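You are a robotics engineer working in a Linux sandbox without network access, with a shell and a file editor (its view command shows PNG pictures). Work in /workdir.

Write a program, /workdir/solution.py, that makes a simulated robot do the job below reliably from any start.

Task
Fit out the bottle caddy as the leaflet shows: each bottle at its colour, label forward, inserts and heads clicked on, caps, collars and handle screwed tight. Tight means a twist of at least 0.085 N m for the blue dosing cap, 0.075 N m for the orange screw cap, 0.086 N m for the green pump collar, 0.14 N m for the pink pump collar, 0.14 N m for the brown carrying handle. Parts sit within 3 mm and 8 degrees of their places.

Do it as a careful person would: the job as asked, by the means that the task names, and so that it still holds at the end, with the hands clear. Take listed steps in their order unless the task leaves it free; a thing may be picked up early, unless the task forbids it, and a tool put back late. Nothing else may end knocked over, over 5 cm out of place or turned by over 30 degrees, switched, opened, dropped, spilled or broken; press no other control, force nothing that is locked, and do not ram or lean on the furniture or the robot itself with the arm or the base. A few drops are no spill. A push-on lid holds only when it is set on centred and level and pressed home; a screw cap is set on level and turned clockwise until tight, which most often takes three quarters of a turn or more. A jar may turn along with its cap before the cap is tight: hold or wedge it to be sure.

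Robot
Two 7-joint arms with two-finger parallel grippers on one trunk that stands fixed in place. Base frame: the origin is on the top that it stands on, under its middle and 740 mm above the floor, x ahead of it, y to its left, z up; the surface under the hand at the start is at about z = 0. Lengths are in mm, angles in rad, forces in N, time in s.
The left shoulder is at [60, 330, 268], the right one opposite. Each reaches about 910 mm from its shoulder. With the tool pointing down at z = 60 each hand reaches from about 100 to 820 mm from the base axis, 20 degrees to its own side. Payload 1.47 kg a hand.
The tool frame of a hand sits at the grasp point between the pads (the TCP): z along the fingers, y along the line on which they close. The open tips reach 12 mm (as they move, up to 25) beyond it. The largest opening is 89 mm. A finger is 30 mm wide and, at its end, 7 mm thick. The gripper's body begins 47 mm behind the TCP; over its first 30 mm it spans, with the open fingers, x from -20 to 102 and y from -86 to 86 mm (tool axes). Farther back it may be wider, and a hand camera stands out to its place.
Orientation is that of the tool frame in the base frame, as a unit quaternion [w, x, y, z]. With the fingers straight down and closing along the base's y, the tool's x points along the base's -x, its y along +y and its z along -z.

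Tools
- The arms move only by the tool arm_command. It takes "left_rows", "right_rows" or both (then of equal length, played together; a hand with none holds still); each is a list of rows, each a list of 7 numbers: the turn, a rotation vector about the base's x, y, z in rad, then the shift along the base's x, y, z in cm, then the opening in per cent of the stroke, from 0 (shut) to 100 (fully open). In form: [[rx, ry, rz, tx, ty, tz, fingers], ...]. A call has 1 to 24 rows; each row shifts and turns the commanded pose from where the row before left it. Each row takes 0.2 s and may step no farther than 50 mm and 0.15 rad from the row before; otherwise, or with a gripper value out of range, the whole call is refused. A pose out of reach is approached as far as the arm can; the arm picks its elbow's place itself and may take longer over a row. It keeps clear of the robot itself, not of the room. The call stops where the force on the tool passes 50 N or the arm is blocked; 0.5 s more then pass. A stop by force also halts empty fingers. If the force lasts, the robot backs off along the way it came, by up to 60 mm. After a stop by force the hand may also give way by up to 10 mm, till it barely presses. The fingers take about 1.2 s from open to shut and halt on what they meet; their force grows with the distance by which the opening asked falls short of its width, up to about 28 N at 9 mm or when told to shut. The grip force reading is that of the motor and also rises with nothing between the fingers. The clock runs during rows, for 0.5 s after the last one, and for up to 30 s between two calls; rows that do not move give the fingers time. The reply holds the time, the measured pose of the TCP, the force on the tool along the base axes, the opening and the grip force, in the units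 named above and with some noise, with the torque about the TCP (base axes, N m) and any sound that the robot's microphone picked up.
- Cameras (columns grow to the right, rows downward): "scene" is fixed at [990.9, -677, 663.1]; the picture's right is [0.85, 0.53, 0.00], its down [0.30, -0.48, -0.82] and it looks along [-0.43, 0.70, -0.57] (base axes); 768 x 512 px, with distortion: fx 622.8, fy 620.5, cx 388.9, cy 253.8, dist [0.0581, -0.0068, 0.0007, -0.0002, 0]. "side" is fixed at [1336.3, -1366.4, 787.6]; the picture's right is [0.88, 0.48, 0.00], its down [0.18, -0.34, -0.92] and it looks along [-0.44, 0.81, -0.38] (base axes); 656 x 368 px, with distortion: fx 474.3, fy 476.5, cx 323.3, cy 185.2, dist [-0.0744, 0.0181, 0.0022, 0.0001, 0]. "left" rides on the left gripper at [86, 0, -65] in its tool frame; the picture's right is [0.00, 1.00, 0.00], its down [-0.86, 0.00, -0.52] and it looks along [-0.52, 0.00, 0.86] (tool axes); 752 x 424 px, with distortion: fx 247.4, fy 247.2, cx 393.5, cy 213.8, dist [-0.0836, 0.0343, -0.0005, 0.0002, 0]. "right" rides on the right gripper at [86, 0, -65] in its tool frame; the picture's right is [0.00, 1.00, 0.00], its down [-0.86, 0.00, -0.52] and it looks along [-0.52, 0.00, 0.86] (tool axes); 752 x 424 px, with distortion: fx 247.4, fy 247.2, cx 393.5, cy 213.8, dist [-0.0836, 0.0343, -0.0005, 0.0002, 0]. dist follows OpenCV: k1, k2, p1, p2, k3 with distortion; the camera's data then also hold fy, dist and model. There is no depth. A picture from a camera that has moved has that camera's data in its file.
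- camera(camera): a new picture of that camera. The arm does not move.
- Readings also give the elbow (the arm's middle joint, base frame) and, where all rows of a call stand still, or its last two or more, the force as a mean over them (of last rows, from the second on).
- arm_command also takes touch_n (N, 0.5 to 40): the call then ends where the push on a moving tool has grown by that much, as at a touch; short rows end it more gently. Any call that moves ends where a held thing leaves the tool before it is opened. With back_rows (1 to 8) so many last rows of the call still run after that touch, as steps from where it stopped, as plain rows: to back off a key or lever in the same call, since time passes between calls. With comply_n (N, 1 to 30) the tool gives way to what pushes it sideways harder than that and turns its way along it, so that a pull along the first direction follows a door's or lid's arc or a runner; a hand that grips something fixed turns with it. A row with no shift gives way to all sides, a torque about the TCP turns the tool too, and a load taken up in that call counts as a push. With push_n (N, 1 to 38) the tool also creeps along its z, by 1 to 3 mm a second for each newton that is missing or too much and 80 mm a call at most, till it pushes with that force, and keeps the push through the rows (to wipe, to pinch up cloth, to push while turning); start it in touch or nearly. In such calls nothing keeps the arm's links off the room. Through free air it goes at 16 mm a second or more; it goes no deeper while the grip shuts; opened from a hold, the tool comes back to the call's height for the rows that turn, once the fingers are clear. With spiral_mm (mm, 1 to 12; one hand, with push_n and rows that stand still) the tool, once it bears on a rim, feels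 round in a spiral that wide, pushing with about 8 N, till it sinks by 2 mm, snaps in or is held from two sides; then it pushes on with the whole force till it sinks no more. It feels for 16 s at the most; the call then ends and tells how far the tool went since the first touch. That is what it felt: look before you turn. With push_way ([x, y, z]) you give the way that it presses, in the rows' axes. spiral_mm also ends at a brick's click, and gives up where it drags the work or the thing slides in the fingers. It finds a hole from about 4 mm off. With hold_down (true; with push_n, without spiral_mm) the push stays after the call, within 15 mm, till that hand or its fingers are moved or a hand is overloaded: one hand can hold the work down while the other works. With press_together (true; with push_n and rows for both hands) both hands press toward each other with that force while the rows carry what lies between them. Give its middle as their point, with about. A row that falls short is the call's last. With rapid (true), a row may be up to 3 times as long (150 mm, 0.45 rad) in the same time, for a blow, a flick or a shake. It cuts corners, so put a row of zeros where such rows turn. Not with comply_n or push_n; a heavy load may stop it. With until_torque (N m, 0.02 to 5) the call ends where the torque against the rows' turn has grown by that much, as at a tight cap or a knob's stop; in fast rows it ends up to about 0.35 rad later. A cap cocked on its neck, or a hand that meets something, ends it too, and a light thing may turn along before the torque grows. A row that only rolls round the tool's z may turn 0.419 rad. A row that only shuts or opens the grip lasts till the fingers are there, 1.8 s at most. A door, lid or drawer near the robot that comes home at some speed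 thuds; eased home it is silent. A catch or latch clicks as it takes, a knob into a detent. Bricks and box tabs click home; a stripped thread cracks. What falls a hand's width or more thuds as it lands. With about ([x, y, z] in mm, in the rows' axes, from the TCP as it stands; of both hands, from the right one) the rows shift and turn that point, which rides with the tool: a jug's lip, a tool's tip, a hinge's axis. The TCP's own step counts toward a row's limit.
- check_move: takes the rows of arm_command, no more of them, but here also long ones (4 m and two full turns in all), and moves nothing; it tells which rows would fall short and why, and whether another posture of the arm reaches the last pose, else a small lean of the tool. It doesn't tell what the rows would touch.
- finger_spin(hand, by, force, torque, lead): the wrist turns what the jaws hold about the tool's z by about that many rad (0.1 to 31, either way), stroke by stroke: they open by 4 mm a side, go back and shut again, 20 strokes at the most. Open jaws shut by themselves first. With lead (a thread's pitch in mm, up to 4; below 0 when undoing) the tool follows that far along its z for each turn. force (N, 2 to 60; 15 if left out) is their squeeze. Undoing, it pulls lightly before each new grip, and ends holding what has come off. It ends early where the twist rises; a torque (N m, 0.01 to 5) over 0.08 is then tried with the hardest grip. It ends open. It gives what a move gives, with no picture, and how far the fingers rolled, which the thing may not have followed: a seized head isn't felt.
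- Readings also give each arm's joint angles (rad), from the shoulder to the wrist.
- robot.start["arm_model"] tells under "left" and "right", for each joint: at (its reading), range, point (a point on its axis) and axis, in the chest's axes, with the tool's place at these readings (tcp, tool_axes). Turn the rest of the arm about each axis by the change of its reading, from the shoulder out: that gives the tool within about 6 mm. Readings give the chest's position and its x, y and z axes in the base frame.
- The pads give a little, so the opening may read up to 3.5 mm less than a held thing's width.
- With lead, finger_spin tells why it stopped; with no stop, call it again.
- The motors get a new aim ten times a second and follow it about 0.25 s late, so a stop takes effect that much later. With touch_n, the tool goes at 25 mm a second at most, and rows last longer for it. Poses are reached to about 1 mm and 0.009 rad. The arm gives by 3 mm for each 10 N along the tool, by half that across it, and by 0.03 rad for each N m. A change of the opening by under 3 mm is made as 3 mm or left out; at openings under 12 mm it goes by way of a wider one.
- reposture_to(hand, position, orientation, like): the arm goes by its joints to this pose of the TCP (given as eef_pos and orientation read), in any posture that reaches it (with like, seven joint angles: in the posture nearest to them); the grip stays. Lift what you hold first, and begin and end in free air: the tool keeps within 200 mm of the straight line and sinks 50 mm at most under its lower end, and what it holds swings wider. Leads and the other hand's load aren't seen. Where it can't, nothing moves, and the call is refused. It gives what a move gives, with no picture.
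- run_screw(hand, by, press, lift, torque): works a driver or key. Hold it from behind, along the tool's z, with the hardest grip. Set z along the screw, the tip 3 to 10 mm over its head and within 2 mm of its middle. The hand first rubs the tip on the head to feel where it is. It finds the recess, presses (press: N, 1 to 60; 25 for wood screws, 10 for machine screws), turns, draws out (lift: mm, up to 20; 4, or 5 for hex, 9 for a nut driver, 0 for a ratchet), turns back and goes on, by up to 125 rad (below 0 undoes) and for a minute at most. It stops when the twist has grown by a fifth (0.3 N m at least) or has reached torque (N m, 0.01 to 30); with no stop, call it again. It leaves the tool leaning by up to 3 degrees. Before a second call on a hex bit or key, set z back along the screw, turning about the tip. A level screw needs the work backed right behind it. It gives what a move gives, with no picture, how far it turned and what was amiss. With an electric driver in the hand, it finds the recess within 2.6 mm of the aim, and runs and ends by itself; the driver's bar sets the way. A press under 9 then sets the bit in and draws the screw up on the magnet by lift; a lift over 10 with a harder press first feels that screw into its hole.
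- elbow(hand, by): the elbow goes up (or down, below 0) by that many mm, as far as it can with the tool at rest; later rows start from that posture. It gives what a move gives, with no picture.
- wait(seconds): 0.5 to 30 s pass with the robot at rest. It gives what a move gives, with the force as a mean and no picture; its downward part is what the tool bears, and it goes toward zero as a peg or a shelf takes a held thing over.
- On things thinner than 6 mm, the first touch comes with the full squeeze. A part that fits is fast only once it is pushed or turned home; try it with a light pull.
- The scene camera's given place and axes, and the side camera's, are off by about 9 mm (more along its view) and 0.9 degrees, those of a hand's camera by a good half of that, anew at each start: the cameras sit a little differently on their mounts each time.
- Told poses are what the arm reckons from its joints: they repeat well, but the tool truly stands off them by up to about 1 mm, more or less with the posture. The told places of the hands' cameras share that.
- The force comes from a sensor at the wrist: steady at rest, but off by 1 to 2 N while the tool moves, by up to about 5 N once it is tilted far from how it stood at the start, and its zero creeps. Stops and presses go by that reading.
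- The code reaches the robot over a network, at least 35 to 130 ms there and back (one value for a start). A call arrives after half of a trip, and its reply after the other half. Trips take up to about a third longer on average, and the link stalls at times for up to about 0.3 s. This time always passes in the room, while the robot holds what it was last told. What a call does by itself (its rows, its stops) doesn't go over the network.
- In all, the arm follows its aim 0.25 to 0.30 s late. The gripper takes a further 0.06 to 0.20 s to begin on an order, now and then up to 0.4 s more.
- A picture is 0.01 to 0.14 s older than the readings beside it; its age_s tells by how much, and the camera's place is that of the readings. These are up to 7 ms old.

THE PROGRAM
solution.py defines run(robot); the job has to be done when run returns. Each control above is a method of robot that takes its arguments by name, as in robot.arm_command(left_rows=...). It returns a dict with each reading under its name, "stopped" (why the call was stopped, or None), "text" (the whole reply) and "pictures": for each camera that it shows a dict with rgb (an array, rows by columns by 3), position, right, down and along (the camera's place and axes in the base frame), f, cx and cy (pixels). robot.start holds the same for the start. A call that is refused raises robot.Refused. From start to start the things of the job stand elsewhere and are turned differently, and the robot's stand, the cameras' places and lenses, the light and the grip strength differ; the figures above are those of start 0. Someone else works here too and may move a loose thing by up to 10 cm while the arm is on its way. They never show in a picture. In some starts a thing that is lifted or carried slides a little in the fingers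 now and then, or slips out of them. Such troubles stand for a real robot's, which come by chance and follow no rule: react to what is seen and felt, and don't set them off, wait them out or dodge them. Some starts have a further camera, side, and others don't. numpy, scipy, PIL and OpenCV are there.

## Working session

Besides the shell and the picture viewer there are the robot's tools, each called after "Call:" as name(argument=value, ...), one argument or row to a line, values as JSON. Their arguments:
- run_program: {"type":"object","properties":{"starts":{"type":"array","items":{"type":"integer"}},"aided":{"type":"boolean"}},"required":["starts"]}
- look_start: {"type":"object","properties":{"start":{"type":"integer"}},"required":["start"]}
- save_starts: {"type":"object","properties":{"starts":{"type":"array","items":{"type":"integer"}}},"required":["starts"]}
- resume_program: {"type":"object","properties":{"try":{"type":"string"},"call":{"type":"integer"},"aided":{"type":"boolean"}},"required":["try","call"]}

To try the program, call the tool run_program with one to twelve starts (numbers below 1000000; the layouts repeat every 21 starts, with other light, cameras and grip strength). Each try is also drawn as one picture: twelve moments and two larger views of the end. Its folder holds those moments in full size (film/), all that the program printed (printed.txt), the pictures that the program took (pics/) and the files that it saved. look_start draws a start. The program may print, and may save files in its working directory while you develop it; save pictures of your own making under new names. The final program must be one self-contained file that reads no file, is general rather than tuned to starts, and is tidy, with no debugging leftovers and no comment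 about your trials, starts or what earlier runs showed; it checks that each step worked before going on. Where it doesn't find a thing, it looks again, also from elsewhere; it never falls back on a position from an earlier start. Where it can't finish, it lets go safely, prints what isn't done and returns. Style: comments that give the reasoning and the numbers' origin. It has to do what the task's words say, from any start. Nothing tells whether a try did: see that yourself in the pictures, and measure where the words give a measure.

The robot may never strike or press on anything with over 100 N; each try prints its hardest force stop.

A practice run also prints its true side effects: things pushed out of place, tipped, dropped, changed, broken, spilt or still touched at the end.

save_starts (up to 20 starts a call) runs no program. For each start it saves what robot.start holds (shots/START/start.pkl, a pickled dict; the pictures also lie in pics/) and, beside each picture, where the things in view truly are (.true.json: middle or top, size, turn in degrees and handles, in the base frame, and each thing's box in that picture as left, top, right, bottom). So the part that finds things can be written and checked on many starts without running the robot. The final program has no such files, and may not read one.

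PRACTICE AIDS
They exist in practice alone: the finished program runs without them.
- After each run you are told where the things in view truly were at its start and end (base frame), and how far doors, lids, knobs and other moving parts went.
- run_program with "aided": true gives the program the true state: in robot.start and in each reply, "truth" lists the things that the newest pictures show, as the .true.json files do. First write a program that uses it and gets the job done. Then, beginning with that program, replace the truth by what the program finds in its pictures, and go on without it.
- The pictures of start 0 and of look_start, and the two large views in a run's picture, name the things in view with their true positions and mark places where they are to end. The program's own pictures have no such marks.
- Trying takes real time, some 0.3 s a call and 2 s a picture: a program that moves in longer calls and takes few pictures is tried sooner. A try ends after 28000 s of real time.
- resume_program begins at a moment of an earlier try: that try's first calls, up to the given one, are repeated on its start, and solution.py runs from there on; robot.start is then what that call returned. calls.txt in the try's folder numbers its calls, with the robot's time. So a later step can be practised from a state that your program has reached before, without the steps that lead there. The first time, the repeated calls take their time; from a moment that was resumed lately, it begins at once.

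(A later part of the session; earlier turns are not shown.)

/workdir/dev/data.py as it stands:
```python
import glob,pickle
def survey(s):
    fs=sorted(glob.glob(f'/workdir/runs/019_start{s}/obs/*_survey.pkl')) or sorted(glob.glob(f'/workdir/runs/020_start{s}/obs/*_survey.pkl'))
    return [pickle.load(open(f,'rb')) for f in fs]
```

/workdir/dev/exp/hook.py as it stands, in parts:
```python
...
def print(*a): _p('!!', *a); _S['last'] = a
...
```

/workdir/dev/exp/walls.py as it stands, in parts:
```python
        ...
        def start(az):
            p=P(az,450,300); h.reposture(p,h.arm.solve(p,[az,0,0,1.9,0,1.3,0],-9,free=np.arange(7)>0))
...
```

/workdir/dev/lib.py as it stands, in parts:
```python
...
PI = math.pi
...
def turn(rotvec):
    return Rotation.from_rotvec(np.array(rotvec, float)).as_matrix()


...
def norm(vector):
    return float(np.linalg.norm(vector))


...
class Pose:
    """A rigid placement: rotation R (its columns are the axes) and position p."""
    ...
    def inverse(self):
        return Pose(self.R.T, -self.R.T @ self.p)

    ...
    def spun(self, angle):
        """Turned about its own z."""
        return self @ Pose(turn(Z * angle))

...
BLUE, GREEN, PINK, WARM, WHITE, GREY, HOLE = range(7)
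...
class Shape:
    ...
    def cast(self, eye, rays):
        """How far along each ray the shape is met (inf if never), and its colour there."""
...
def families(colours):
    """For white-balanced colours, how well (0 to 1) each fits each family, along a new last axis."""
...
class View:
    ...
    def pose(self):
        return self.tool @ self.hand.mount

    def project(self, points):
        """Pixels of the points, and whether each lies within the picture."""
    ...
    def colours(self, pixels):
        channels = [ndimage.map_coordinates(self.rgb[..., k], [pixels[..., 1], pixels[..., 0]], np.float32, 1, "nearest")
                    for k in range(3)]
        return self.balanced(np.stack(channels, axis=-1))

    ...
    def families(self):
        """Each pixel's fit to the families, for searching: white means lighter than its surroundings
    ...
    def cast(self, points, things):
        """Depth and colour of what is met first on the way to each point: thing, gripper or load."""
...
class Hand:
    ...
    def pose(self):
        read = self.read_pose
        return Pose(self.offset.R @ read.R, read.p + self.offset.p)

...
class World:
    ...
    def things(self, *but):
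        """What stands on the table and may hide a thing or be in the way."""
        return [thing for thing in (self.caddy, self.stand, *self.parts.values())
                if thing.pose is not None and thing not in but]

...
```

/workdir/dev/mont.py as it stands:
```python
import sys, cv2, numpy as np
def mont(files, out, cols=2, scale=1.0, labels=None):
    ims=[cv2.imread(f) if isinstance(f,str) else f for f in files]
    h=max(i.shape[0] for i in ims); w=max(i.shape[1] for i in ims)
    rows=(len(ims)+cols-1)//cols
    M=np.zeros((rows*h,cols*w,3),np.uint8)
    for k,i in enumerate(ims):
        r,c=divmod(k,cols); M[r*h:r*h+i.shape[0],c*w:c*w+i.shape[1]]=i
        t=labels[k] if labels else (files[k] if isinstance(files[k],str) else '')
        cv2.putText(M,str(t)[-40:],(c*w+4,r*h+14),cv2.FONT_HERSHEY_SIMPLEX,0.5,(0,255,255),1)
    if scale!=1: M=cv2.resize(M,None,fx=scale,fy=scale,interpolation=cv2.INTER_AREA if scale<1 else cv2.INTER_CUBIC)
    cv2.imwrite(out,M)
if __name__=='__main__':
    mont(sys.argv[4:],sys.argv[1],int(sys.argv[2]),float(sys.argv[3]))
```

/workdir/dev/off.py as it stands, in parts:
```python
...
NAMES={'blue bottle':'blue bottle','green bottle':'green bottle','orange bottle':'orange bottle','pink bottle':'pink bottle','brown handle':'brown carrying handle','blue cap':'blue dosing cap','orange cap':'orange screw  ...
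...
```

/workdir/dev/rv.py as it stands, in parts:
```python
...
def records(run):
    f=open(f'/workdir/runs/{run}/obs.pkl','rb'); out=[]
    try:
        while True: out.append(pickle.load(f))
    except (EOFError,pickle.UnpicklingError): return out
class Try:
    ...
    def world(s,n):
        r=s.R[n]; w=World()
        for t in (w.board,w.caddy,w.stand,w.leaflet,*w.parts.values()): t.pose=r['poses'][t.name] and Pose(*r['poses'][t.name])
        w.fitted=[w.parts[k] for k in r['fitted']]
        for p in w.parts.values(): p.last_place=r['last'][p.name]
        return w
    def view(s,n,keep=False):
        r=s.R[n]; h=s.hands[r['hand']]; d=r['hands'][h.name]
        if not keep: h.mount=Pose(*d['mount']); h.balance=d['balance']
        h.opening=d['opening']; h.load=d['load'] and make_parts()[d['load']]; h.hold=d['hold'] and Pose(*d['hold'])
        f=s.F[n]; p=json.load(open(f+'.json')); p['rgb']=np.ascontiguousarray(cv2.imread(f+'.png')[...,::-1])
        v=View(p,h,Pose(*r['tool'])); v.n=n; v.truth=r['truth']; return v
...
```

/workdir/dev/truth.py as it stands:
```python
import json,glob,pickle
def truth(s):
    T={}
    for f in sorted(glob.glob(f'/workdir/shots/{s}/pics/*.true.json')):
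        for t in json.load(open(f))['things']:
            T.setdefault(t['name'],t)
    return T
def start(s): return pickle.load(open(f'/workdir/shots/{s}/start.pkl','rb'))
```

```bash
cd /workdir/dev; cat src/00_geometry.py | head -130; cat lg.sh sum.sh show.py full.py; cat rv.py; ls ../runs | tail -20
```

```text
"""Fit out the bottle caddy: bottles, inserts, caps, pumps, collars, heads, handle.

Lengths are in mm, angles in rad, forces in N. Everything is found with the two hand cameras by
fitting solid models of the parts to the pictures; each part is looked at again just before it is
gripped, in the fingers, and after it is fitted.
"""
import collections
import copy
import functools
import itertools
import math

import cv2
import numpy as np
from scipy import ndimage
from scipy.spatial import ConvexHull
from scipy.spatial.transform import Rotation

# ---------------------------------------------------------------------------------------------
# Geometry
# ---------------------------------------------------------------------------------------------

PI = math.pi
X, Y, Z = np.eye(3)


class Trouble(Exception):
    """A step did not work out; the caller may look again and try anew."""


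def turn(rotvec):
    return Rotation.from_rotvec(np.array(rotvec, float)).as_matrix()


def rotvec(matrix):
    return Rotation.from_matrix(matrix).as_rotvec()


def wrap(angle):
    return (angle + PI) % (2 * PI) - PI


def norm(vector):
    return float(np.linalg.norm(vector))


def unit(vector):
    return np.asarray(vector, float) / max(norm(vector), 1e-9)


def flat(vector):
    return np.array([vector[0], vector[1], 0.0])


def heading(vector):
    return math.atan2(vector[1], vector[0])


def toward(angle):
    return np.array([math.cos(angle), math.sin(angle), 0.0])


def angle_between(a, b):
    return math.atan2(norm(np.cross(a, b)), float(np.dot(a, b)))


def swing(a, b):
    """The shortest rotation that takes direction a to direction b."""
    axis = np.cross(a, b)
    if norm(axis) < 1e-9:
        axis = np.cross(a, X if abs(a[0]) < 0.9 else Y)
    return turn(unit(axis) * angle_between(a, b))


def smoothstep(value, low, high):
    return np.clip((value - low) / (high - low), 0.0, 1.0)


class Pose:
    """A rigid placement: rotation R (its columns are the axes) and position p."""

    def __init__(self, R=None, p=(0, 0, 0)):
        self.R = np.eye(3) if R is None else np.asarray(R, float)
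        self.p = np.array(p, float)

    def __matmul__(self, other):
        return Pose(self.R @ other.R, self.R @ other.p + self.p)

    def __call__(self, points):
        return np.asarray(points, float) @ self.R.T + self.p

    def inverse(self):
        return Pose(self.R.T, -self.R.T @ self.p)

    def shifted(self, by):
        return Pose(self.R, self.p + by)

    def turned(self, by, about=None):
        about = self.p if about is None else about
        return Pose(turn(by) @ self.R, turn(by) @ (self.p - about) + about)

    def spun(self, angle):
        """Turned about its own z."""
        return self @ Pose(turn(Z * angle))

    def at_height(self, z):
        return Pose(self.R, [*self.p[:2], z])

    @property
    def axis(self):
        return self.R[:, 2]

    @property
    def tilt(self):
        return angle_between(self.axis, Z)


def pointing_down(camera_heading):
    """Tool axes with the fingers straight down and the camera (tool x) on that side."""
    x = toward(camera_heading)
    return np.column_stack([x, np.cross(-Z, x), -Z])


def tool_axes(fingers, camera_side):
    """Tool axes from the direction of the fingers and, roughly, the side of the camera."""
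    z = unit(fingers)
    y = unit(np.cross(z, camera_side))
    return np.column_stack([np.cross(y, z), y, z])
#!/bin/bash
# lg.sh run [from [to]] : events (or all calls with -a)
if [ "$1" = -a ]; then A=1; shift; fi
awk -v a=${2:-0} -v b=${3:-99999} -v all=$A '($2>=a && $2<=b || $2+0==0) && (all || $1!=".")' /workdir/runs/$1/log.txt | sed 's/; the commanded pose is now the measured one//; s/stopped in row/row/; s/(\(left\|right\) hand)//; s/the force on the tool changed by as much as was asked/TOUCH/; s/ age0//; s/  */ /g' | cut -c1-${W:-170}
#!/bin/bash
# sum.sh prefix : troubles of each try
for d in /workdir/runs/$1*; do echo "== $(basename $d)"; awk '$1=="!!"' $d/log.txt | sed 's/^!! //; s/ the [a-z]* [a-z]* is not where it was/ GONE&/; s/GONE the \([a-z]* [a-z]*\) is not where it was/gone(\1)/' | cut -c1-${W:-130} | head -${N:-14}; done
from rv import *
import sys
T=Try(sys.argv[1]); name=sys.argv[2]; ims=[]
ns=T.calls(int(sys.argv[3]),int(sys.argv[4]))
for n in ns:
    v=T.view(n); w=T.world(n); p=w.parts[name]
    th=v.load if v.load and v.hand.load.name==name else p
    if th.pose is None: th.pose=next((T.world(m).parts[name].pose for m in sorted(T.R,key=lambda m:abs(m-n)) if T.R[m]['poses'][name]),None)
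    im=around(v,th,[],int(sys.argv[5]) if len(sys.argv)>5 else 300,1.4); cv2.putText(im,str(n),(3,14),0,.5,(255,255,0),1); ims.append(im)
sheet(ims,4)
from rv import *
import sys
ims=[]
for a in sys.argv[2:]:
    run,n=a.split(':'); T=Try(run); n=min(T.R,key=lambda m:abs(m-int(n))); v=T.view(n); im=draw(v,[],None,1,gain=float(sys.argv[1]))[:,76:676].copy(); cv2.putText(im,str(n),(3,14),0,.5,(255,255,0),1); ims.append(im)
sheet(ims,2)
"""replay helpers: views and states of a try"""
from off import *
import json
def records(run):
    f=open(f'/workdir/runs/{run}/obs.pkl','rb'); out=[]
    try:
        while True: out.append(pickle.load(f))
    except (EOFError,pickle.UnpicklingError): return out
class Try:
    def __init__(s,run): s.run=run; s.R={r['n']:r for r in records(run) if r['kind']=='view'}; s.hands={n:FakeHand(n) for n in('left','right')}; s.F=dict(zip(s.R,sorted((f[:-4] for f in glob.glob(f'/workdir/runs/{run}/pics/*.png') if '/000_' not in f),key=lambda f:int(f.split('/')[-1].split('_')[0]))[-len(s.R):]))
    def calls(s,a=0,b=1e9): return [n for n in s.R if a<=n<=b]
    def world(s,n):
        r=s.R[n]; w=World()
        for t in (w.board,w.caddy,w.stand,w.leaflet,*w.parts.values()): t.pose=r['poses'][t.name] and Pose(*r['poses'][t.name])
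        w.fitted=[w.parts[k] for k in r['fitted']]
        for p in w.parts.values(): p.last_place=r['last'][p.name]
        return w
    def view(s,n,keep=False):
        r=s.R[n]; h=s.hands[r['hand']]; d=r['hands'][h.name]
        if not keep: h.mount=Pose(*d['mount']); h.balance=d['balance']
        h.opening=d['opening']; h.load=d['load'] and make_parts()[d['load']]; h.hold=d['hold'] and Pose(*d['hold'])
        f=s.F[n]; p=json.load(open(f+'.json')); p['rgb']=np.ascontiguousarray(cv2.imread(f+'.png')[...,::-1])
        v=View(p,h,Pose(*r['tool'])); v.n=n; v.truth=r['truth']; return v
    def views(s,a,b): return [s.view(n) for n in s.calls(a,b)]
def err(part,v,pose=None):
    t=v.truth.get(NAMES.get(part.name,'wooden bottle caddy')); pose=pose or part.pose
    return 'err%s t%.1f/%.0f y%.1f/%.0f'%(pose((part.shape.low+part.shape.high)/2)-t['centre'],np.degrees(pose.tilt),t['tilt'],np.degrees(heading(pose.R[:,1])),t['yaw']) if t else '-'
def sheet(ims,cols=5,path='/tmp/a.png'):
    ims=list(ims); ims+=[ims[0]*0]*(-len(ims)%cols); cv2.imwrite(path,np.vstack([np.hstack(ims[i:i+cols]) for i in range(0,len(ims),cols)]))
023_start6
024_start2
024_start6
025_start1
025_start2
025_start6
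026_start6
027_start1
027_start2
027_start6
028_start6
029_start6
030_start0
030_start12
030_start13
030_start3
030_start4
030_start5
030_start7
030_start8
```

```bash
cd /workdir/dev; echo S4; W=200 bash lg.sh -a 030_start4 852 925 | grep -v "arm 1 \[" | head -90
```

```text
S4
. 852 1180s camera left
< 852 1180s refit_caddy True [394.7 44.7 8.0] t0.0 y-16.8 err[-0.2 -0.3 0.0] t0/0 y73/73
< 852 1180s refit_bottle pink bottle 0.62 [429.1 160.1 14.5] t0.1 y-17.3 err[0.3 0.1 -1.4] t0/0 y73/74
< 852 1180s refit pink head 0.71 nv3 [430.6 159.7 129.4] t1.4 y-16.2 err[1.1 -0.0 -0.8] t1/0 y74/74
< 852 1180s look_over left pink head 0.4 -0.6 lean 1.4 turn 0.7 err[1.1 -0.0 -0.8] t1/0 y74/74
## 852 1180s green head cpu 107
> 852 1180s examine green head
. 853 1186s l arm 24 [550.2 342.2 102.4] F [-1.5 -0.6 -0.2] Tz0.010 o35.6 j1 0.24 j7 2.31 
. 856 1188s camera left
. 858 1192s l rep 0 [552.5 344.2 89.0] F [-1.1 -0.5 -0.2] Tz0.010 o35.6 j1 0.63 j7 0.58 
. 861 1193s camera left
. 862 1196s l arm 12 [552.2 344.3 68.7] F [-1.0 -0.5 -0.5] Tz0.010 o35.6 j1 0.32 j7 -0.92 
. 864 1197s camera left
. 866 1201s l rep 0 [552.7 344.2 88.9] F [-0.9 -0.6 0.0] Tz0.010 o35.6 j1 0.56 j7 -2.59 
. 869 1202s camera left
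< 869 1202s search green head board 0.69 [553.3 344.2 7.1] t2.5 y2.4 err[0.5 -0.7 -1.2] t3/0 y92/91
< 869 1202s best_plan green head left lean 3>0 width 16 open 30 cpu 111
> 869 1202s pick green head
. 870 1210s l arm 18 [553.0 344.1 205.0] F [-1.1 -0.3 -0.3] Tz0.010 o29.6 j1 1.03 j7 -0.14 
. 872 1211s camera left
. 873 1213s l arm 7 [481.9 341.5 52.0] F [-1.0 -0.5 -0.2] Tz0.010 o29.6 j1 0.94 j7 -0.29 
. 875 1214s camera left
. 876 1215s l arm 3 [550.5 343.9 69.6] F [-1.2 -0.5 -0.3] Tz0.010 o29.6 j1 0.81 j7 -0.36 
. 878 1216s camera left
< 878 1216s refit green head 0.66 nv2 [552.7 344.5 6.6] t0.0 y1.3 err[0.2 -0.4 -1.7] t0/0 y91/91
. 880 1218s l arm 1 {'touch_n': 6} [552.1 344.2 61.4] F [-1.1 -0.4 -0.3] Tz0.010 o29.6 j1 0.78 j7 -0.38 
. 881 1220s l arm 2 {'touch_n': 6} [552.0 344.1 36.5] F [-1.0 -0.6 -0.3] Tz0.010 o29.6 j1 0.73 j7 -0.41 
. 883 1220s camera left
< 883 1220s refit green head 0.63 nv3 [552.7 344.5 6.9] t0.0 y0.9 err[0.2 -0.5 -1.4] t0/0 y91/91
. 886 1223s camera left
< 886 1223s follow_load left 0.35>0.41 d[0.2 -0.0 -0.8] r[-0.0 2.6 0.2] err[0.3 -0.4 -1.5] t0/0 y91/91
> 886 1223s place left
. 887 1224s l arm 2 [552.5 344.3 58.1] F [-1.2 -0.6 -0.4] Tz0.010 o15.9 j1 0.79 j7 -0.39 
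. 888 1228s l arm 16 [312.5 15.9 159.7] F [-1.1 -0.7 -0.2] Tz0.020 o15.9 j1 1.54 j7 0.69 
. 890 1229s camera left
. 891 1230s l arm 3 [380.6 -3.7 188.9] F [-1.1 -0.6 -0.5] Tz0.010 o15.9 j1 1.49 j7 0.50 
. 893 1231s camera left
< 893 1231s follow_load left 0.86>0.85 d[-0.0 -0.0 -0.0] r[0.0 -0.3 0.2] err[0.2 -0.9 -1.5] t0/0 y73/73
< 893 1231s refit_caddy True [394.9 44.8 8.0] t0.0 y-16.8 err[-0.0 -0.3 0.0] t0/0 y73/73
< 893 1231s refit_bottle green bottle 0.76 [380.1 -3.5 14.2] t0.0 y-15.9 err[0.2 -0.5 -1.7] t0/0 y74/74
. 895 1233s l arm 1 {'touch_n': 6} [379.6 -3.2 176.2] F [-1.1 -0.5 -0.3] Tz0.020 o15.9 j1 1.49 j7 0.49 
. 898 1234s camera left
< 898 1234s follow_load left 0.86>0.86 d[0.0 -0.0 0.0] r[0.0 0.3 -0.0] err[-0.4 -0.5 -1.2] t0/0 y73/73
< 898 1234s refit_caddy True [394.9 44.8 8.0] t0.0 y-16.8 err[-0.1 -0.2 0.0] t0/0 y73/73
< 898 1234s refit_bottle green bottle 0.75 [379.6 -3.3 14.2] t0.0 y-15.5 err[-0.3 -0.3 -1.7] t0/0 y75/74
. 899 1237s l arm 5 [378.3 -7.0 170.7] F [-1.0 -0.5 -0.2] Tz0.010 o15.9 j1 1.48 j7 0.48 
. 900 1238s l arm 5 [379.2 -6.2 171.3] F [-1.0 -0.6 -0.4] Tz0.010 o15.9 j1 1.48 j7 0.48 
. 901 1240s l arm 5 [378.7 -7.1 171.4] F [-0.9 -0.7 -0.3] Tz0.010 o15.9 j1 1.48 j7 0.48 
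. 902 1241s l arm 5 [378.9 -7.0 171.0] F [-1.2 -0.6 -0.3] Tz0.020 o15.9 j1 1.48 j7 0.48 
. 903 1244s l arm 20 {'touch_n': 2} [378.9 -6.9 167.4] F [-1.1 -0.8 0.1] Tz0.010 o15.9 j1 1.48 j7 0.48 row 8 : TOUCH; the commanded pose now lies on the row's line, as far along as th
. 905 1246s l arm 5 [380.1 -3.8 171.1] F [-1.1 -0.6 -0.4] Tz0.020 o15.9 j1 1.47 j7 0.49 
. 906 1248s l arm 5 [380.2 -3.8 170.9] F [-1.1 -0.8 -0.3] Tz0.010 o15.9 j1 1.47 j7 0.49 
. 907 1249s l arm 5 [379.5 -3.4 170.7] F [-1.1 -0.8 -0.4] Tz0.020 o15.9 j1 1.47 j7 0.49 
. 908 1251s l arm 5 [380.0 -3.9 170.8] F [-1.0 -0.7 -0.3] Tz0.020 o15.9 j1 1.47 j7 0.49 
. 909 1253s l arm 20 {'touch_n': 2} [380.1 -4.2 167.1] F [-1.1 -0.5 -0.1] Tz0.020 o15.9 j1 1.46 j7 0.49 row 9 : TOUCH; the commanded pose now lies on the row's line, as far along as th
. 911 1256s l arm 5 [378.7 -3.2 171.6] F [-1.1 -0.7 -0.8] Tz0.010 o15.9 j1 1.46 j7 0.48 
. 912 1257s l arm 5 [378.9 -3.7 171.9] F [-1.0 -0.7 -0.3] Tz0.020 o15.9 j1 1.46 j7 0.48 
. 913 1260s l arm 21 {'touch_n': 2} [378.9 -3.7 166.8] F [-0.9 -0.6 -0.5] Tz0.020 o15.9 j1 1.46 j7 0.48 row 10 : TOUCH; the commanded pose now lies on the row's line, as far along as t
. 915 1262s l arm 5 [380.9 -3.8 171.0] F [-1.1 -0.8 -0.6] Tz0.020 o15.9 j1 1.45 j7 0.49 
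. 916 1264s l arm 5 [380.8 -3.9 171.7] F [-1.1 -0.6 -0.6] Tz0.010 o15.9 j1 1.45 j7 0.49 
. 917 1266s l arm 21 {'touch_n': 2} [380.7 -4.4 167.2] F [-1.2 -0.6 -0.1] Tz0.020 o15.9 j1 1.45 j7 0.48 row 9 : TOUCH; the commanded pose now lies on the row's line, as far along as th
. 919 1268s l arm 5 [379.3 -4.2 171.4] F [-0.9 -0.6 -0.8] Tz0.020 o15.9 j1 1.45 j7 0.48 
. 920 1271s l arm 21 {'touch_n': 2} [379.4 -4.2 167.1] F [-1.0 -0.5 0.1] Tz0.010 o15.9 j1 1.45 j7 0.48 row 9 : TOUCH; the commanded pose now lies on the row's line, as far along as th
. 922 1273s l arm 5 [379.3 -2.9 171.5] F [-1.2 -0.6 -0.7] Tz0.010 o15.9 j1 1.44 j7 0.50 
. 923 1275s l arm 21 {'touch_n': 2} [379.4 -3.0 167.3] F [-1.0 -0.9 -0.1] Tz0.010 o15.9 j1 1.44 j7 0.49 row 9 : TOUCH; the commanded pose now lies on the row's line, as far along as th
. 925 1278s l arm 5 [380.0 -4.9 171.4] F [-1.2 -0.8 -0.2] Tz0.010 o15.9 j1 1.44 j7 0.49 
```

```bash
cd /workdir/dev; echo S3; W=200 bash lg.sh -a 030_start3 986 1075 | grep -v "arm 1 \[" | grep -v camera | head -90
```

```text
S3
< 986 1380s refit_caddy True [420.4 22.4 8.0] t0.0 y-0.3 err[-0.5 0.4 -0.0] t0/0 y90/90
< 986 1380s refit_bottle pink bottle 0.63 [420.7 142.4 13.7] t0.0 y1.9 err[-1.1 0.4 -2.3] t0/0 y92/90
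< 986 1380s refit pink head 0.71 nv3 [422.0 142.3 129.5] t2.1 y-0.1 err[0.7 0.2 -0.6] t2/1 y90/90
< 986 1380s look_over left pink head 1.3 -0.5 lean 2.1 turn 0.2 err[0.7 0.2 -0.6] t2/1 y90/90
## 986 1380s green head cpu 115
> 986 1380s examine green head
. 987 1382s l arm 7 [415.3 179.8 224.4] F [-0.5 0.7 0.3] Tz0.000 o35.6 j1 0.33 j7 1.03 
. 988 1384s l rep 0 [555.7 302.7 88.6] F [-0.4 0.4 0.2] Tz0.000 o35.6 j1 0.59 j7 2.22 
. 992 1389s l arm 12 [554.5 303.1 69.1] F [-0.7 0.6 0.5] Tz0.010 o35.6 j1 0.31 j7 0.69 
. 996 1394s l rep 0 [555.2 301.9 88.9] F [-0.5 0.4 0.1] Tz0.000 o35.6 j1 0.59 j7 -0.98 
. 1000 1398s l arm 12 [554.5 303.0 68.9] F [-0.5 0.4 0.2] Tz0.000 o35.6 j1 0.32 j7 -2.51 
< 1002 1399s search green head board 0.73 [555.4 303.1 7.1] t1.1 y169.3 err[0.1 0.4 -1.2] t1/0 y-101/-99
< 1002 1399s best_plan green head left lean 1>0 width 16 open 30 cpu 119
> 1002 1399s pick green head
. 1003 1407s l arm 19 [555.5 303.0 205.2] F [-0.7 0.5 0.2] Tz0.000 o29.7 j1 0.55 j7 0.08 
. 1006 1410s l arm 7 [485.9 297.5 52.9] F [-0.7 0.2 0.1] Tz0.000 o29.7 j1 0.62 j7 0.02 
. 1009 1412s l arm 3 [555.8 302.0 68.1] F [-0.6 0.5 0.2] Tz0.010 o29.7 j1 0.53 j7 -0.05 
< 1011 1413s refit green head 0.81 nv2 [555.7 303.2 7.3] t0.0 y170.2 err[0.2 0.4 -1.0] t0/0 y-100/-99
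. 1013 1415s l arm 1 {'touch_n': 6} [555.6 302.9 59.7] F [-0.6 0.6 0.3] Tz0.010 o29.7 j1 0.53 j7 -0.05 
. 1014 1416s l arm 2 {'touch_n': 6} [555.3 302.5 35.0] F [-0.7 0.2 0.6] Tz0.010 o29.7 j1 0.50 j7 -0.07 
< 1016 1417s refit green head 0.75 nv3 [555.7 303.2 7.3] t0.0 y170.0 err[0.2 0.4 -1.0] t0/0 y-100/-99
< 1019 1420s follow_load left 0.28>0.26 d[0.3 -0.1 -0.5] r[0.1 2.2 -0.0] err[0.2 0.4 -0.9] t0/0 y-100/-99
> 1019 1420s place left
. 1020 1421s l arm 2 [555.4 302.3 55.8] F [-0.6 0.3 -0.1] Tz0.000 o15.9 j1 0.52 j7 -0.05 
. 1021 1426s l arm 22 [488.4 -11.8 157.8] F [-0.7 0.4 -0.1] Tz0.010 o15.9 j1 0.54 j7 -2.18 
. 1024 1428s l arm 3 [420.9 -28.7 186.4] F [-0.7 0.4 0.1] Tz0.010 o15.9 j1 0.59 j7 -2.08 
< 1026 1429s follow_load left 0.61>0.64 d[-0.0 0.0 -0.1] r[-0.0 0.0 -0.0] err[-0.9 0.9 -0.4] t0/0 y90/90
< 1026 1429s refit_caddy True [420.8 22.6 8.0] t0.0 y-0.2 err[-0.1 0.6 -0.0] t0/0 y90/90
< 1026 1429s refit_bottle green bottle 0.77 [420.4 -27.9 13.9] t0.0 y0.0 err[0.6 0.2 -2.1] t0/0 y90/90
. 1028 1431s l arm 1 {'touch_n': 6} [420.4 -28.2 173.3] F [-0.7 0.3 0.4] Tz0.010 o15.9 j1 0.59 j7 -2.07 
< 1031 1432s follow_load left 0.59>0.55 d[0.0 0.0 -0.0] r[0.0 0.5 0.0] err[-0.1 1.0 -1.1] t0/0 y90/90
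< 1031 1432s refit_caddy True [420.8 22.6 8.0] t0.0 y-0.3 err[-0.1 0.6 -0.0] t0/0 y90/90
< 1031 1432s refit_bottle green bottle 0.75 [420.4 -27.8 13.9] t0.0 y0.3 err[0.6 0.2 -2.1] t0/0 y90/90
. 1032 1434s l arm 5 [419.2 -25.9 167.9] F [-0.8 0.4 0.3] Tz0.010 o15.9 j1 0.59 j7 -2.08 
. 1033 1437s l arm 20 {'touch_n': 2} [419.2 -25.9 165.5] F [-0.7 0.7 0.4] Tz0.010 o15.9 j1 0.59 j7 -2.07 row 8 : TOUCH; the commanded pose now lies on the row's line, as far along as th
. 1035 1439s l arm 5 [420.4 -28.5 167.6] F [-0.6 0.5 0.0] Tz0.010 o15.9 j1 0.59 j7 -2.07 
. 1036 1441s l arm 5 [420.4 -28.4 167.4] F [-0.7 0.4 0.1] Tz0.010 o15.9 j1 0.59 j7 -2.07 
. 1037 1442s l arm 5 [420.0 -29.3 167.2] F [-0.6 0.5 0.5] Tz0.010 o15.9 j1 0.59 j7 -2.07 
. 1038 1444s l arm 5 [420.4 -28.6 168.3] F [-0.3 0.5 0.4] Tz0.010 o15.9 j1 0.59 j7 -2.07 
. 1039 1446s l arm 20 {'touch_n': 2} [420.7 -28.8 164.4] F [-0.3 0.3 0.9] Tz0.010 o15.9 j1 0.58 j7 -2.07 row 8 : TOUCH; the commanded pose now lies on the row's line, as far along as th
. 1041 1448s l arm 5 [421.0 -29.0 168.8] F [-0.7 0.1 0.1] Tz0.010 o15.9 j1 0.58 j7 -2.07 
. 1042 1450s l arm 5 [420.6 -28.0 168.9] F [-0.4 0.9 -0.4] Tz0.010 o15.9 j1 0.58 j7 -2.07 
. 1043 1452s l arm 5 [421.4 -28.3 168.2] F [-0.9 0.3 -0.4] Tz0.010 o15.9 j1 0.58 j7 -2.07 
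. 1044 1453s l arm 5 [420.7 -29.1 168.9] F [-0.7 0.4 -0.2] Tz0.010 o15.9 j1 0.58 j7 -2.07 
. 1045 1456s l arm 20 {'touch_n': 2} [420.7 -29.0 164.4] F [-0.4 0.4 0.1] Tz0.010 o15.9 j1 0.58 j7 -2.07 row 9 : TOUCH; the commanded pose now lies on the row's line, as far along as th
. 1047 1458s l arm 5 [419.6 -28.3 169.1] F [-0.4 0.4 -0.3] Tz0.010 o15.9 j1 0.58 j7 -2.07 
. 1048 1460s l arm 5 [419.6 -28.7 168.1] F [-0.8 0.6 -0.2] Tz0.010 o15.9 j1 0.58 j7 -2.07 
. 1049 1461s l arm 5 [419.2 -28.8 168.4] F [-0.6 0.5 -0.3] Tz0.010 o15.9 j1 0.58 j7 -2.07 
. 1050 1464s l arm 21 {'touch_n': 2} [419.3 -28.9 164.5] F [-0.5 0.6 0.2] Tz0.010 o15.9 j1 0.58 j7 -2.07 row 10 : TOUCH; the commanded pose now lies on the row's line, as far along as t
. 1052 1466s l arm 5 [419.9 -28.1 168.9] F [-0.6 0.5 -0.4] Tz0.000 o15.9 j1 0.58 j7 -2.07 
. 1053 1468s l arm 5 [420.6 -27.1 168.1] F [-0.5 0.6 -0.2] Tz0.010 o15.9 j1 0.58 j7 -2.07 
. 1054 1469s l arm 5 [420.2 -28.4 169.3] F [-0.6 0.6 0.1] Tz0.010 o15.9 j1 0.58 j7 -2.07 
. 1055 1471s l arm 5 [421.0 -27.8 169.2] F [-0.3 0.6 0.4] Tz0.010 o15.9 j1 0.57 j7 -2.07 
. 1056 1473s l arm 20 {'touch_n': 2} [420.7 -27.5 164.7] F [-0.5 0.3 0.5] Tz0.000 o15.9 j1 0.57 j7 -2.07 row 9 : TOUCH; the commanded pose now lies on the row's line, as far along as th
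. 1058 1476s l arm 5 [420.8 -29.6 169.1] F [-0.7 0.5 0.4] Tz0.010 o15.9 j1 0.58 j7 -2.06 
. 1059 1478s l arm 21 {'touch_n': 2} [420.9 -30.0 164.5] F [-0.6 0.4 0.4] Tz0.010 o15.9 j1 0.58 j7 -2.06 row 10 : TOUCH; the commanded pose now lies on the row's line, as far along as t
. 1061 1481s l arm 5 [419.1 -27.4 169.0] F [-0.6 0.4 -0.3] Tz0.010 o15.9 j1 0.57 j7 -2.07 
. 1062 1482s l arm 5 [419.5 -28.5 169.0] F [-0.1 0.3 0.2] Tz0.010 o15.9 j1 0.57 j7 -2.07 
. 1063 1484s l arm 5 [420.1 -28.2 168.9] F [-0.6 0.3 -0.1] Tz0.000 o15.9 j1 0.57 j7 -2.07 
. 1064 1486s l arm 5 [419.2 -27.8 168.5] F [-0.8 0.5 0.1] Tz0.010 o15.9 j1 0.57 j7 -2.07 
. 1065 1488s l arm 20 {'touch_n': 2} [419.3 -28.1 164.6] F [-0.4 0.4 -0.2] Tz0.010 o15.9 j1 0.57 j7 -2.07 row 10 : TOUCH; the commanded pose now lies on the row's line, as far along as t
. 1067 1490s l arm 5 [420.2 -30.1 168.8] F [-0.5 0.4 -0.3] Tz0.010 o15.9 j1 0.57 j7 -2.06 
. 1068 1492s l arm 5 [419.5 -29.6 168.8] F [-0.3 0.8 -0.4] Tz0.010 o15.9 j1 0.57 j7 -2.06 
. 1069 1494s l arm 5 [420.2 -28.5 168.1] F [-0.3 0.7 -0.4] Tz0.010 o15.9 j1 0.57 j7 -2.07 
. 1070 1495s l arm 5 [419.7 -29.9 168.6] F [-0.4 0.9 -0.4] Tz0.010 o15.9 j1 0.57 j7 -2.06 
. 1071 1497s l arm 21 {'touch_n': 2} [419.5 -29.7 165.0] F [-0.6 1.0 -0.2] Tz0.010 o15.9 j1 0.57 j7 -2.06 row 7 : TOUCH; the commanded pose now lies on the row's line, as far along as th
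< 1075 1500s follow_load left 0.41>0.44 d[-0.0 0.0 -0.1] r[0.1 0.1 0.0] err[-0.8 1.0 -0.7] t0/0 y90/90
< 1075 1500s refit_caddy True [420.8 22.7 8.0] t0.0 y-0.3 err[-0.1 0.7 -0.0] t0/0 y90/90
< 1075 1500s refit_bottle green bottle 0.68 [420.4 -27.8 13.9] t0.0 y0.1 err[0.5 1.2 -9.1] t0/0 y90/89
```

```bash
cd /workdir/dev; for s in 0 8 5 12 3 4; do echo "== S$s"; awk '/^## .* (green|pink) head/{on=1; print $4,$5} /^## .* handle/{on=0} on && (/touch_n.: 2/ || /push_n/ || /^!!/ || /look_over/)' ../runs/030_start$s/log.txt | sed 's/; the commanded.*was//; s/stopped in row.*asked/T/; s/the commanded.*//; s/Tz.* j7 [-0-9.]*//; s/ arm [0-9]* / /; s/{.touch_n.: 2}//; s/, .comply_n.: 2//; s/^\. *//; s/[0-9]*s [lr] //' | cut -c1-110 | head -16; done
```

```text
== S0
pink head
903  [358.5 -53.9 167.2] F [0.1 0.2 0.8]  T; 
909  [361.0 -52.1 165.8] F [-0.3 0.4 0.9]  T; 
911 {'push_n': 15} [361.9 -52.7 159.2] F [-2.2 3.0 15.8]   heard: snap
912 {'push_n': 1} [359.7 -50.3 159.4] F [0.6 -0.1 2.0]  
<  925 1322s look_over left pink head 1.3 -1.1 lean 3.3 turn 0.5 err[-0.6 -0.4 -1.0] t3/1 y-106/-106 age0
green head
!! 957 1363s green head: reposture_to was refused: it found no way there; nothing moved
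!! 959 1366s green head: reposture_to was refused: it found no way there; nothing moved
965  [569.3 337.8 34.1] F [0.2 -0.1 0.2]  T; 
1030  [409.1 108.2 167.4] F [0.1 -0.1 0.3]  T; 
1035  [410.0 111.2 166.5] F [-0.4 -0.3 -0.5]  T; 
1039  [408.5 111.4 166.7] F [0.1 0.2 0.4]  T; 
1045  [411.6 110.9 167.0] F [-0.2 0.1 0.7]  T; 
1048  [409.1 110.7 166.4] F [0.0 -0.1 0.2]  T; 
1054  [410.1 112.0 166.7] F [0.0 -0.4 0.7]  T; 
== S8
pink head
787  [362.5 -74.8 165.0] F [-0.5 -1.3 1.0]  T; 
793  [359.2 -74.4 163.7] F [-0.6 -1.2 0.5]  T; 
795 {'push_n': 15} [360.2 -75.8 157.2] F [-2.2 1.4 15.8]   heard: snap
796 {'push_n': 1} [358.3 -73.3 157.3] F [-0.6 -1.5 1.0]  
<  810 1152s look_over left pink head 0.9 -0.6 lean 3.1 turn -2.5 err[-0.1 -0.4 -0.6] t3/1 y-100/-100 age0
green head
856  [389.0 90.1 165.1] F [-0.6 -1.4 1.0]  T; 
859  [388.1 93.2 164.1] F [-0.5 -1.4 0.4]  T; 
864  [387.2 92.2 164.7] F [-0.4 -1.4 0.5]  T; 
867  [388.7 93.7 163.8] F [-0.2 -1.4 0.4]  T; 
869 {'push_n': 15} [390.4 92.6 157.5] F [-2.6 0.7 15.1]   heard: snap
870 {'push_n': 1} [387.9 94.4 157.3] F [-0.3 -1.6 1.0]  
<  886 1254s look_over left green head 1.3 0.2 lean 2.6 turn -1.6 err[-0.1 -1.2 -0.1] t3/0 y-99/-98 age0
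== S5
pink head
896  [424.4 45.8 165.9] F [-0.3 0.3 0.6]  T; 
902  [424.6 48.3 164.1] F [0.0 0.0 0.7]  T; 
904 {'push_n': 15} [426.1 48.0 157.7] F [-2.7 2.7 16.3]   heard: snap
905 {'push_n': 1} [424.5 50.0 158.1] F [-0.2 0.0 0.4]  
<  918 1253s look_over left pink head 0.8 -0.8 lean 2.0 turn -0.7 err[0.4 -0.2 -0.9] t2/1 y89/89 age0
green head
965  [425.8 -118.2 165.0] F [-0.3 0.0 0.8]  T; 
971  [426.4 -121.2 163.7] F [-0.2 -0.1 0.9]  T; 
973 {'push_n': 15} [426.2 -121.7 159.4] F [-2.0 1.9 12.2]  
974 {'push_n': 1} [424.8 -119.7 159.9] F [-0.2 -0.3 0.4]  
<  987 1342s look_over left green head 1.1 2.9 lean 2.0 turn 0.1 err[0.7 -0.9 -0.3] t2/1 y90/89 age0
991  [424.5 -121.1 175.5] F [-0.6 -0.3 0.8]  T; 
992 {'push_n': 20} [424.6 -122.3 171.6] F [-3.3 2.4 18.8]   heard: snap
993 {'push_n': 1} [422.2 -118.6 172.8] F [0.0 -0.3 1.3]  
<  1004 1362s look_over left green head 0.8 -1.3 lean 1.2 turn 116.2 err[-2.0 0.8 -1.6] t1/1 y-154/89 age0
== S12
pink head
!! 842 1189s pink head: the left hand has met something on its way
!! 887 1243s pink head: the left hand has met something on its way
!! 932 1298s pink head: the left hand has met something on its way
!! 932 1298s GIVEUP the pink head could not be fitted
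green head
979  [425.4 -115.3 164.5] F [-0.5 -0.2 1.1]  T; 
982  [424.2 -112.7 163.7] F [-0.3 -0.7 1.7]  T; 
988  [423.4 -113.0 164.0] F [-0.1 -0.9 1.1]  T; 
994  [424.6 -112.8 164.1] F [-0.3 -0.7 1.4]  T; 
997  [424.1 -113.2 164.0] F [-0.3 -0.7 1.5]  T; 
1001  [423.6 -112.4 164.1] F [-0.3 -0.7 1.5]  T; 
1007  [425.1 -112.6 164.8] F [-0.4 -0.6 1.3]  T; 
1013  [425.0 -111.4 164.6] F [-0.6 -0.6 1.4]  T; 
1022  [423.7 -113.8 164.0] F [-0.2 -0.9 1.0]  T; 
1025  [422.8 -113.0 163.8] F [0.1 -0.7 1.3]  T; 
== S3
pink head
967  [421.1 144.4 166.9] F [-0.7 0.5 0.9]  T; 
970  [421.4 141.5 165.0] F [-0.6 0.4 1.1]  T; 
972 {'push_n': 15} [422.9 141.2 158.8] F [-2.6 2.4 14.4]   heard: snap
973 {'push_n': 1} [420.2 142.7 159.1] F [-0.4 0.1 -0.2]  
<  986 1380s look_over left pink head 1.3 -0.5 lean 2.1 turn 0.2 err[0.7 0.2 -0.6] t2/1 y90/90 age0
green head
1033  [419.2 -25.9 165.5] F [-0.7 0.7 0.4]  T; 
1039  [420.7 -28.8 164.4] F [-0.3 0.3 0.9]  T; 
1045  [420.7 -29.0 164.4] F [-0.4 0.4 0.1]  T; 
1050  [419.3 -28.9 164.5] F [-0.5 0.6 0.2]  T; 
1056  [420.7 -27.5 164.7] F [-0.5 0.3 0.5]  T; 
1059  [420.9 -30.0 164.5] F [-0.6 0.4 0.4]  T; 
1065  [419.3 -28.1 164.6] F [-0.4 0.4 -0.2]  T; 
1071  [419.5 -29.7 165.0] F [-0.6 1.0 -0.2]  T; 
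1080  [421.7 -28.4 164.8] F [0.0 0.4 0.2]  T; 
== S4
pink head
830  [430.3 156.1 166.5] F [-0.9 -0.5 0.3]  T; 
836  [429.2 159.4 165.1] F [-1.0 -0.6 0.5]  T; 
838 {'push_n': 15} [430.9 158.2 158.5] F [-3.5 0.7 15.6]   heard: snap
839 {'push_n': 1} [428.3 160.0 158.6] F [-0.7 -0.7 0.7]  
<  852 1180s look_over left pink head 0.4 -0.6 lean 1.4 turn 0.7 err[1.1 -0.0 -0.8] t1/0 y74/74 age0
green head
903  [378.9 -6.9 167.4] F [-1.1 -0.8 0.1]  T; 
909  [380.1 -4.2 167.1] F [-1.1 -0.5 -0.1]  T; 
913  [378.9 -3.7 166.8] F [-0.9 -0.6 -0.5]  T; 
917  [380.7 -4.4 167.2] F [-1.2 -0.6 -0.1]  T; 
920  [379.4 -4.2 167.1] F [-1.0 -0.5 0.1]  T; 
923  [379.4 -3.0 167.3] F [-1.0 -0.9 -0.1]  T; 
926  [379.8 -5.1 167.3] F [-1.2 -0.8 0.3]  T; 
930  [380.6 -3.2 167.3] F [-1.2 -0.8 0.3]  T; 
939  [378.6 -4.4 166.9] F [-1.0 -0.9 -0.1]  T; 
```

```bash
cd /workdir/dev; python show.py 030_start5 "green head" 955 1004 220
```

```text
(no output)
```

View /tmp/a.png

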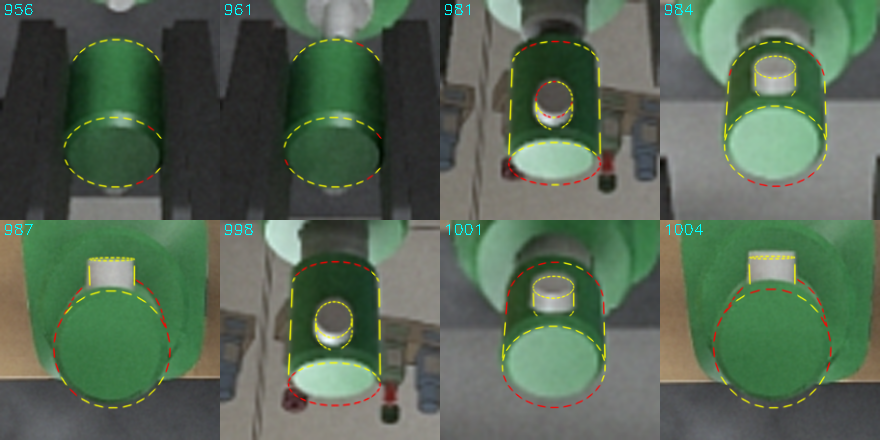

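```bash
cd /workdir/dev; cat > jumps.py <<'E'
"""things whose true place changed while they were not being handled"""
from rv import *
import sys
INV={v:k for k,v in NAMES.items()}
for d in sorted(glob.glob('/workdir/runs/%s*'%sys.argv[1])):
    run=d.split('/')[-1]; last={}; heldsince={}; out=[]
    for r in records(run):
        held=[h['load'] for h in r['hands'].values()]
        for k,t in r.get('truth',{}).items():
            n=INV.get(k,k)
            if n in held: heldsince[n]=True; continue
            if n in last and not heldsince.get(n):
                dd=np.array(t['centre'])-last[n][1]
                if norm(dd)>(12 if n in r['fitted'] else 3): out.append('%s %d-%d %s'%(n,last[n][0],r['n'],np.round(dd).astype(int)))
            last[n]=(r['n'],np.array(t['centre'])); heldsince[n]=False
        for n in held: heldsince[n]=True
    print(run,'; '.join(out)[:600])
E
python jumps.py 030; python jumps.py 027; ls ../runs/030_start3; cat ../runs/030_start3/printed.txt | head
```

```text
030_start0 
030_start12 green head 1344-1353 [ -63   10 -133]
030_start13 green head 1014-1028 [ 1  1 -6]
030_start3 pink pump 80-83 [-2 16  0]; green bottle 1195-1200 [-109  -10  -39]; green pump 1195-1200 [-107  -27  -57]; green collar 1195-1200 [-109  -56  -85]
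030_start4 
030_start5 orange insert 338-341 [ -3 -69   0]
030_start7 
030_start8 
027_start1 pink pump 633-641 [-51 -36 193]; pink pump 641-644 [ 89 -14   0]; pink pump 644-647 [12 90  0]; pink pump 647-652 [-91   8   0]; pink pump 652-655 [ -84 -292  -25]; pink pump 655-659 [ -15   69 -169]
027_start2 pink pump 605-608 [-5 -2  0]
027_start6 pink pump 562-570 [-14  -7 173]; pink pump 570-573 [17 -3 -1]; pink pump 573-576 [ 2 18  1]; pink pump 576-579 [-17   1   0]; pink pump 579-586 [-211  211   50]; pink pump 609-614 [  22   -8 -230]
calls.txt
film
film.png
first.pkl
log.txt
obs.pkl
pics
printed.txt
solution.py
states.pkl
('Not done: green head.',) cpu 145 297MB
```

```bash
cd /workdir/dev; W=150 bash lg.sh -a 030_start3 72 88 | grep -v "arm 1 \["; W=150 bash lg.sh 030_start5 330 347; echo; python - <<'E'
from rv import *
# slides in the fingers: true centre in the tool frame over consecutive views of one hold
for d in sorted(glob.glob('/workdir/runs/030*')):
    run=d.split('/')[-1]; prev=None; out=[]
    for r in records(run):
        h=r['hands'][r['hand']]; n=h['load']
        t=n and r['truth'].get(NAMES.get(n,n))
        if not t: 
            if not n: prev=None
            continue
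        p=Pose(*r['tool']).inverse()(t['centre'])
        if prev and prev[0]==n and norm(p-prev[1])>2: out.append('%s %d %s'%(n,r['n'],np.round(p-prev[1],1)))
        prev=(n,p)
    print(run,'; '.join(out)[:400])
E
```

```text
. 72 128s camera right
. 73 129s r arm 3 [525.8 -208.7 148.2] F [0.1 0.2 -0.1] Tz0.010 o58.1 j1 0.91 j7 -0.31 
. 75 130s camera right
< 75 130s refit green bottle 0.61 nv2 [525.0 -209.6 5.5] t0.0 y-62.7 err[-0.9 -0.8 -2.4] t0/0 y27/26
. 77 133s r arm 3 {'touch_n': 6} [524.9 -209.4 106.2] F [0.2 0.1 -0.6] Tz0.000 o58.1 j1 0.87 j7 -0.37 
. 78 135s r arm 2 {'touch_n': 6} [524.3 -209.3 81.5] F [0.2 0.1 -0.1] Tz0.000 o58.1 j1 0.85 j7 -0.41 
. 80 136s camera right
< 80 136s refit green bottle 0.57 nv3 [524.6 -210.0 5.4] t0.0 y-63.7 err[-1.3 -1.1 -2.5] t0/0 y26/26
. 83 139s camera right
< 83 139s follow_load right 0.53>0.56 d[0.6 0.1 -0.8] r[0.1 -1.0 1.4] err[-0.4 -1.8 -2.5] t0/0 y27/26
> 83 139s place right
. 84 140s r arm 2 [524.8 -209.2 104.2] F [0.2 0.0 -0.6] Tz0.000 o44.0 j1 0.86 j7 -0.37 
. 85 142s r arm 8 [418.2 -97.2 140.2] F [0.1 0.2 -0.5] Tz0.000 o44.0 j1 0.99 j7 -0.98 
. 87 143s camera right
. 88 144s r arm 3 [419.2 -26.9 140.0] F [0.1 0.1 -0.4] Tz0.020 o44.0 j1 1.04 j7 -0.90 
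< 332 446s refit_caddy True [424.3 -68.1 8.0] t0.0 y0.1 err[-0.7 1.9 0.0] t0/0 y90/90
< 332 446s refit_bottle blue bottle 0.66 [424.9 -188.5 14.9] t0.0 y0.6 err[-1.0 1.5 -1.0] t0/0 y91/90
< 332 446s refit blue insert 0.82 nv3 [425.2 -188.6 107.4] t0.6 y0.1 err[-0.7 1.3 -1.1] t1/0 y90/126
< 332 446s look_over right blue insert 0.4 -0.6 lean 0.6 turn -0.0 err[-0.7 1.3 -1.1] t1/0 y90/126
## 332 446s orange insert cpu 72
< 332 446s best_plan orange insert right lean 1>0 width 11 open 25 cpu 72
> 332 446s pick orange insert
< 341 454s refit orange insert 0.39 nv2 [514.7 -167.5 8.3] t0.0 y0.6 err[2.7 70.5 0.4] t0/0 y91/132
< 346 458s refit orange insert 0.25 nv3 [514.6 -167.5 8.3] t0.0 y0.6 err[2.6 70.5 0.4] t0/0 y91/132
!! 346 458s orange insert: the orange insert is not where it was
> 346 458s recover orange insert
> 346 458s review

030_start0 
030_start12 
030_start13 green bottle 134 [ 1.2  2.1 -0.3]
030_start3 orange bottle 140 [ 0.4  3.1 -0.4]; blue bottle 295 [-0.5  0.7 -1.9]; blue bottle 335 [-0.2  2.3 -0.3]; brown handle 1343 [-2.2  0.1 -0.3]
030_start4 
030_start5 blue bottle 86 [ 0.1 -2.8 -0.5]; pink bottle 255 [ 2.  -2.5 -0.5]
030_start7 pink bottle 236 [0.3 1.1 2.4]; pink pump 706 [3.5 0.7 1.1]; green head 969 [ 2.   0.4 -0.7]
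030_start8 brown handle 960 [-2.3  0.1 -1.3]
```

```bash
cd /workdir/dev; cat > t_front.py <<'E'
from rv import *
import re
def scores_of(part,views,others,mode):
    mark=part.shape.pieces[-1].corners; mark=mark.mean(axis=0)+0.6*(mark-mark.mean(axis=0))
    angles=np.linspace(-PI,PI,48,endpoint=False); start=part.pose; out=[]
    for a in angles:
        part.pose=start.spun(a); pts=part.pose(mark); seen=[]; s2=0
        for v in views:
            px,ins=v.project(pts); ins&=v.cast(pts,[part,*others])[1]==WHITE
            if ins.any():
                c=v.colours(px)[ins]; f=families(c); seen+=list(f[:,WHITE])
        out.append((np.mean(seen+[.15]*3), np.sum(np.array(seen)-0.4)/48, np.sum(np.array(seen)-0.6)/48))
    part.pose=start; return angles,np.array(out)
for d in sorted(glob.glob('/workdir/runs/030*')+glob.glob('/workdir/runs/029*')):
    run=d.split('/')[-1]; T=Try(run); o=[]
    for l in open(d+'/log.txt'):
        m=re.match(r'< (\d+) \S+ (search|look_over \w+) (\w+ head)',l)
        if not m or int(m[1])<100: continue
        n=int(m[1]); ns=[k for k in T.R if k<=n][-(4 if m[2]=='search' else 3):]; vs=[T.view(k) for k in ns]
        nxt=min([k for k in T.R if k>n] or [n]); w=T.world(nxt if m[2]=='search' else n); p=w.parts[m[3]]
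        t=vs[-1].truth.get(NAMES[m[3]])
        if p.pose is None or not t or t['tilt']>10: continue
        p.pose=Pose(turn(Z*(np.radians(t['yaw'])-PI/2)),p.pose.p)
        a,s=scores_of(p,vs,w.things(p),0)
        o.append('%s%s%d '%(m[3][0],m[2][0],n)+' '.join('%d/%.2f'%(np.degrees(a[s[:,k].argmax()]),s[np.abs(a)<.3,k].max()-s[np.abs(a)>PI/4,k].max()) for k in range(3)))
    print(run,' | '.join(o))
E
python t_front.py
```

```text
029_start6 
030_start0 
030_start12 
030_start13 
030_start3 
030_start4 
030_start5 
030_start7 
030_start8 
```

```bash
cd /workdir/dev; grep -n NAMES off.py | head -3 | cut -c1-600; python - <<'E'
from rv import *
T=Try('030_start5'); v=T.view(1004); print(v.truth.keys()); print(v.truth.get(NAMES['green head']))
E
```

```text
43:NAMES={'blue bottle':'blue bottle','green bottle':'green bottle','orange bottle':'orange bottle','pink bottle':'pink bottle','brown handle':'brown carrying handle','blue cap':'blue dosing cap','orange cap':'orange screw cap','pink collar':'pink pump collar','green collar':'green pump collar','pink pump':'thick foam pump','green pump':'thin spray pump','pink head':'pink foam head','green head':'green spray head','blue insert':'pale blue pour spout','orange insert':'pale orange dropper plug'}
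dict_keys(['wooden bottle caddy', 'blue bottle', 'green bottle', 'orange bottle', 'pink bottle', 'thin spray pump', 'thick foam pump', 'pale blue pour spout', 'blue dosing cap', 'pale orange dropper plug', 'orange screw cap', 'green pump collar', 'green spray head', 'pink pump collar', 'pink foam head', 'brown carrying handle'])
{'name': 'green spray head', 'centre': [426.0, -121.0, 139.0], 'size': [16.0, 19.0, 18.0], 'yaw': 89.0, 'tilt': 1, 'foot_top_z': [130.0, 148.0], 'n': 1004}
```

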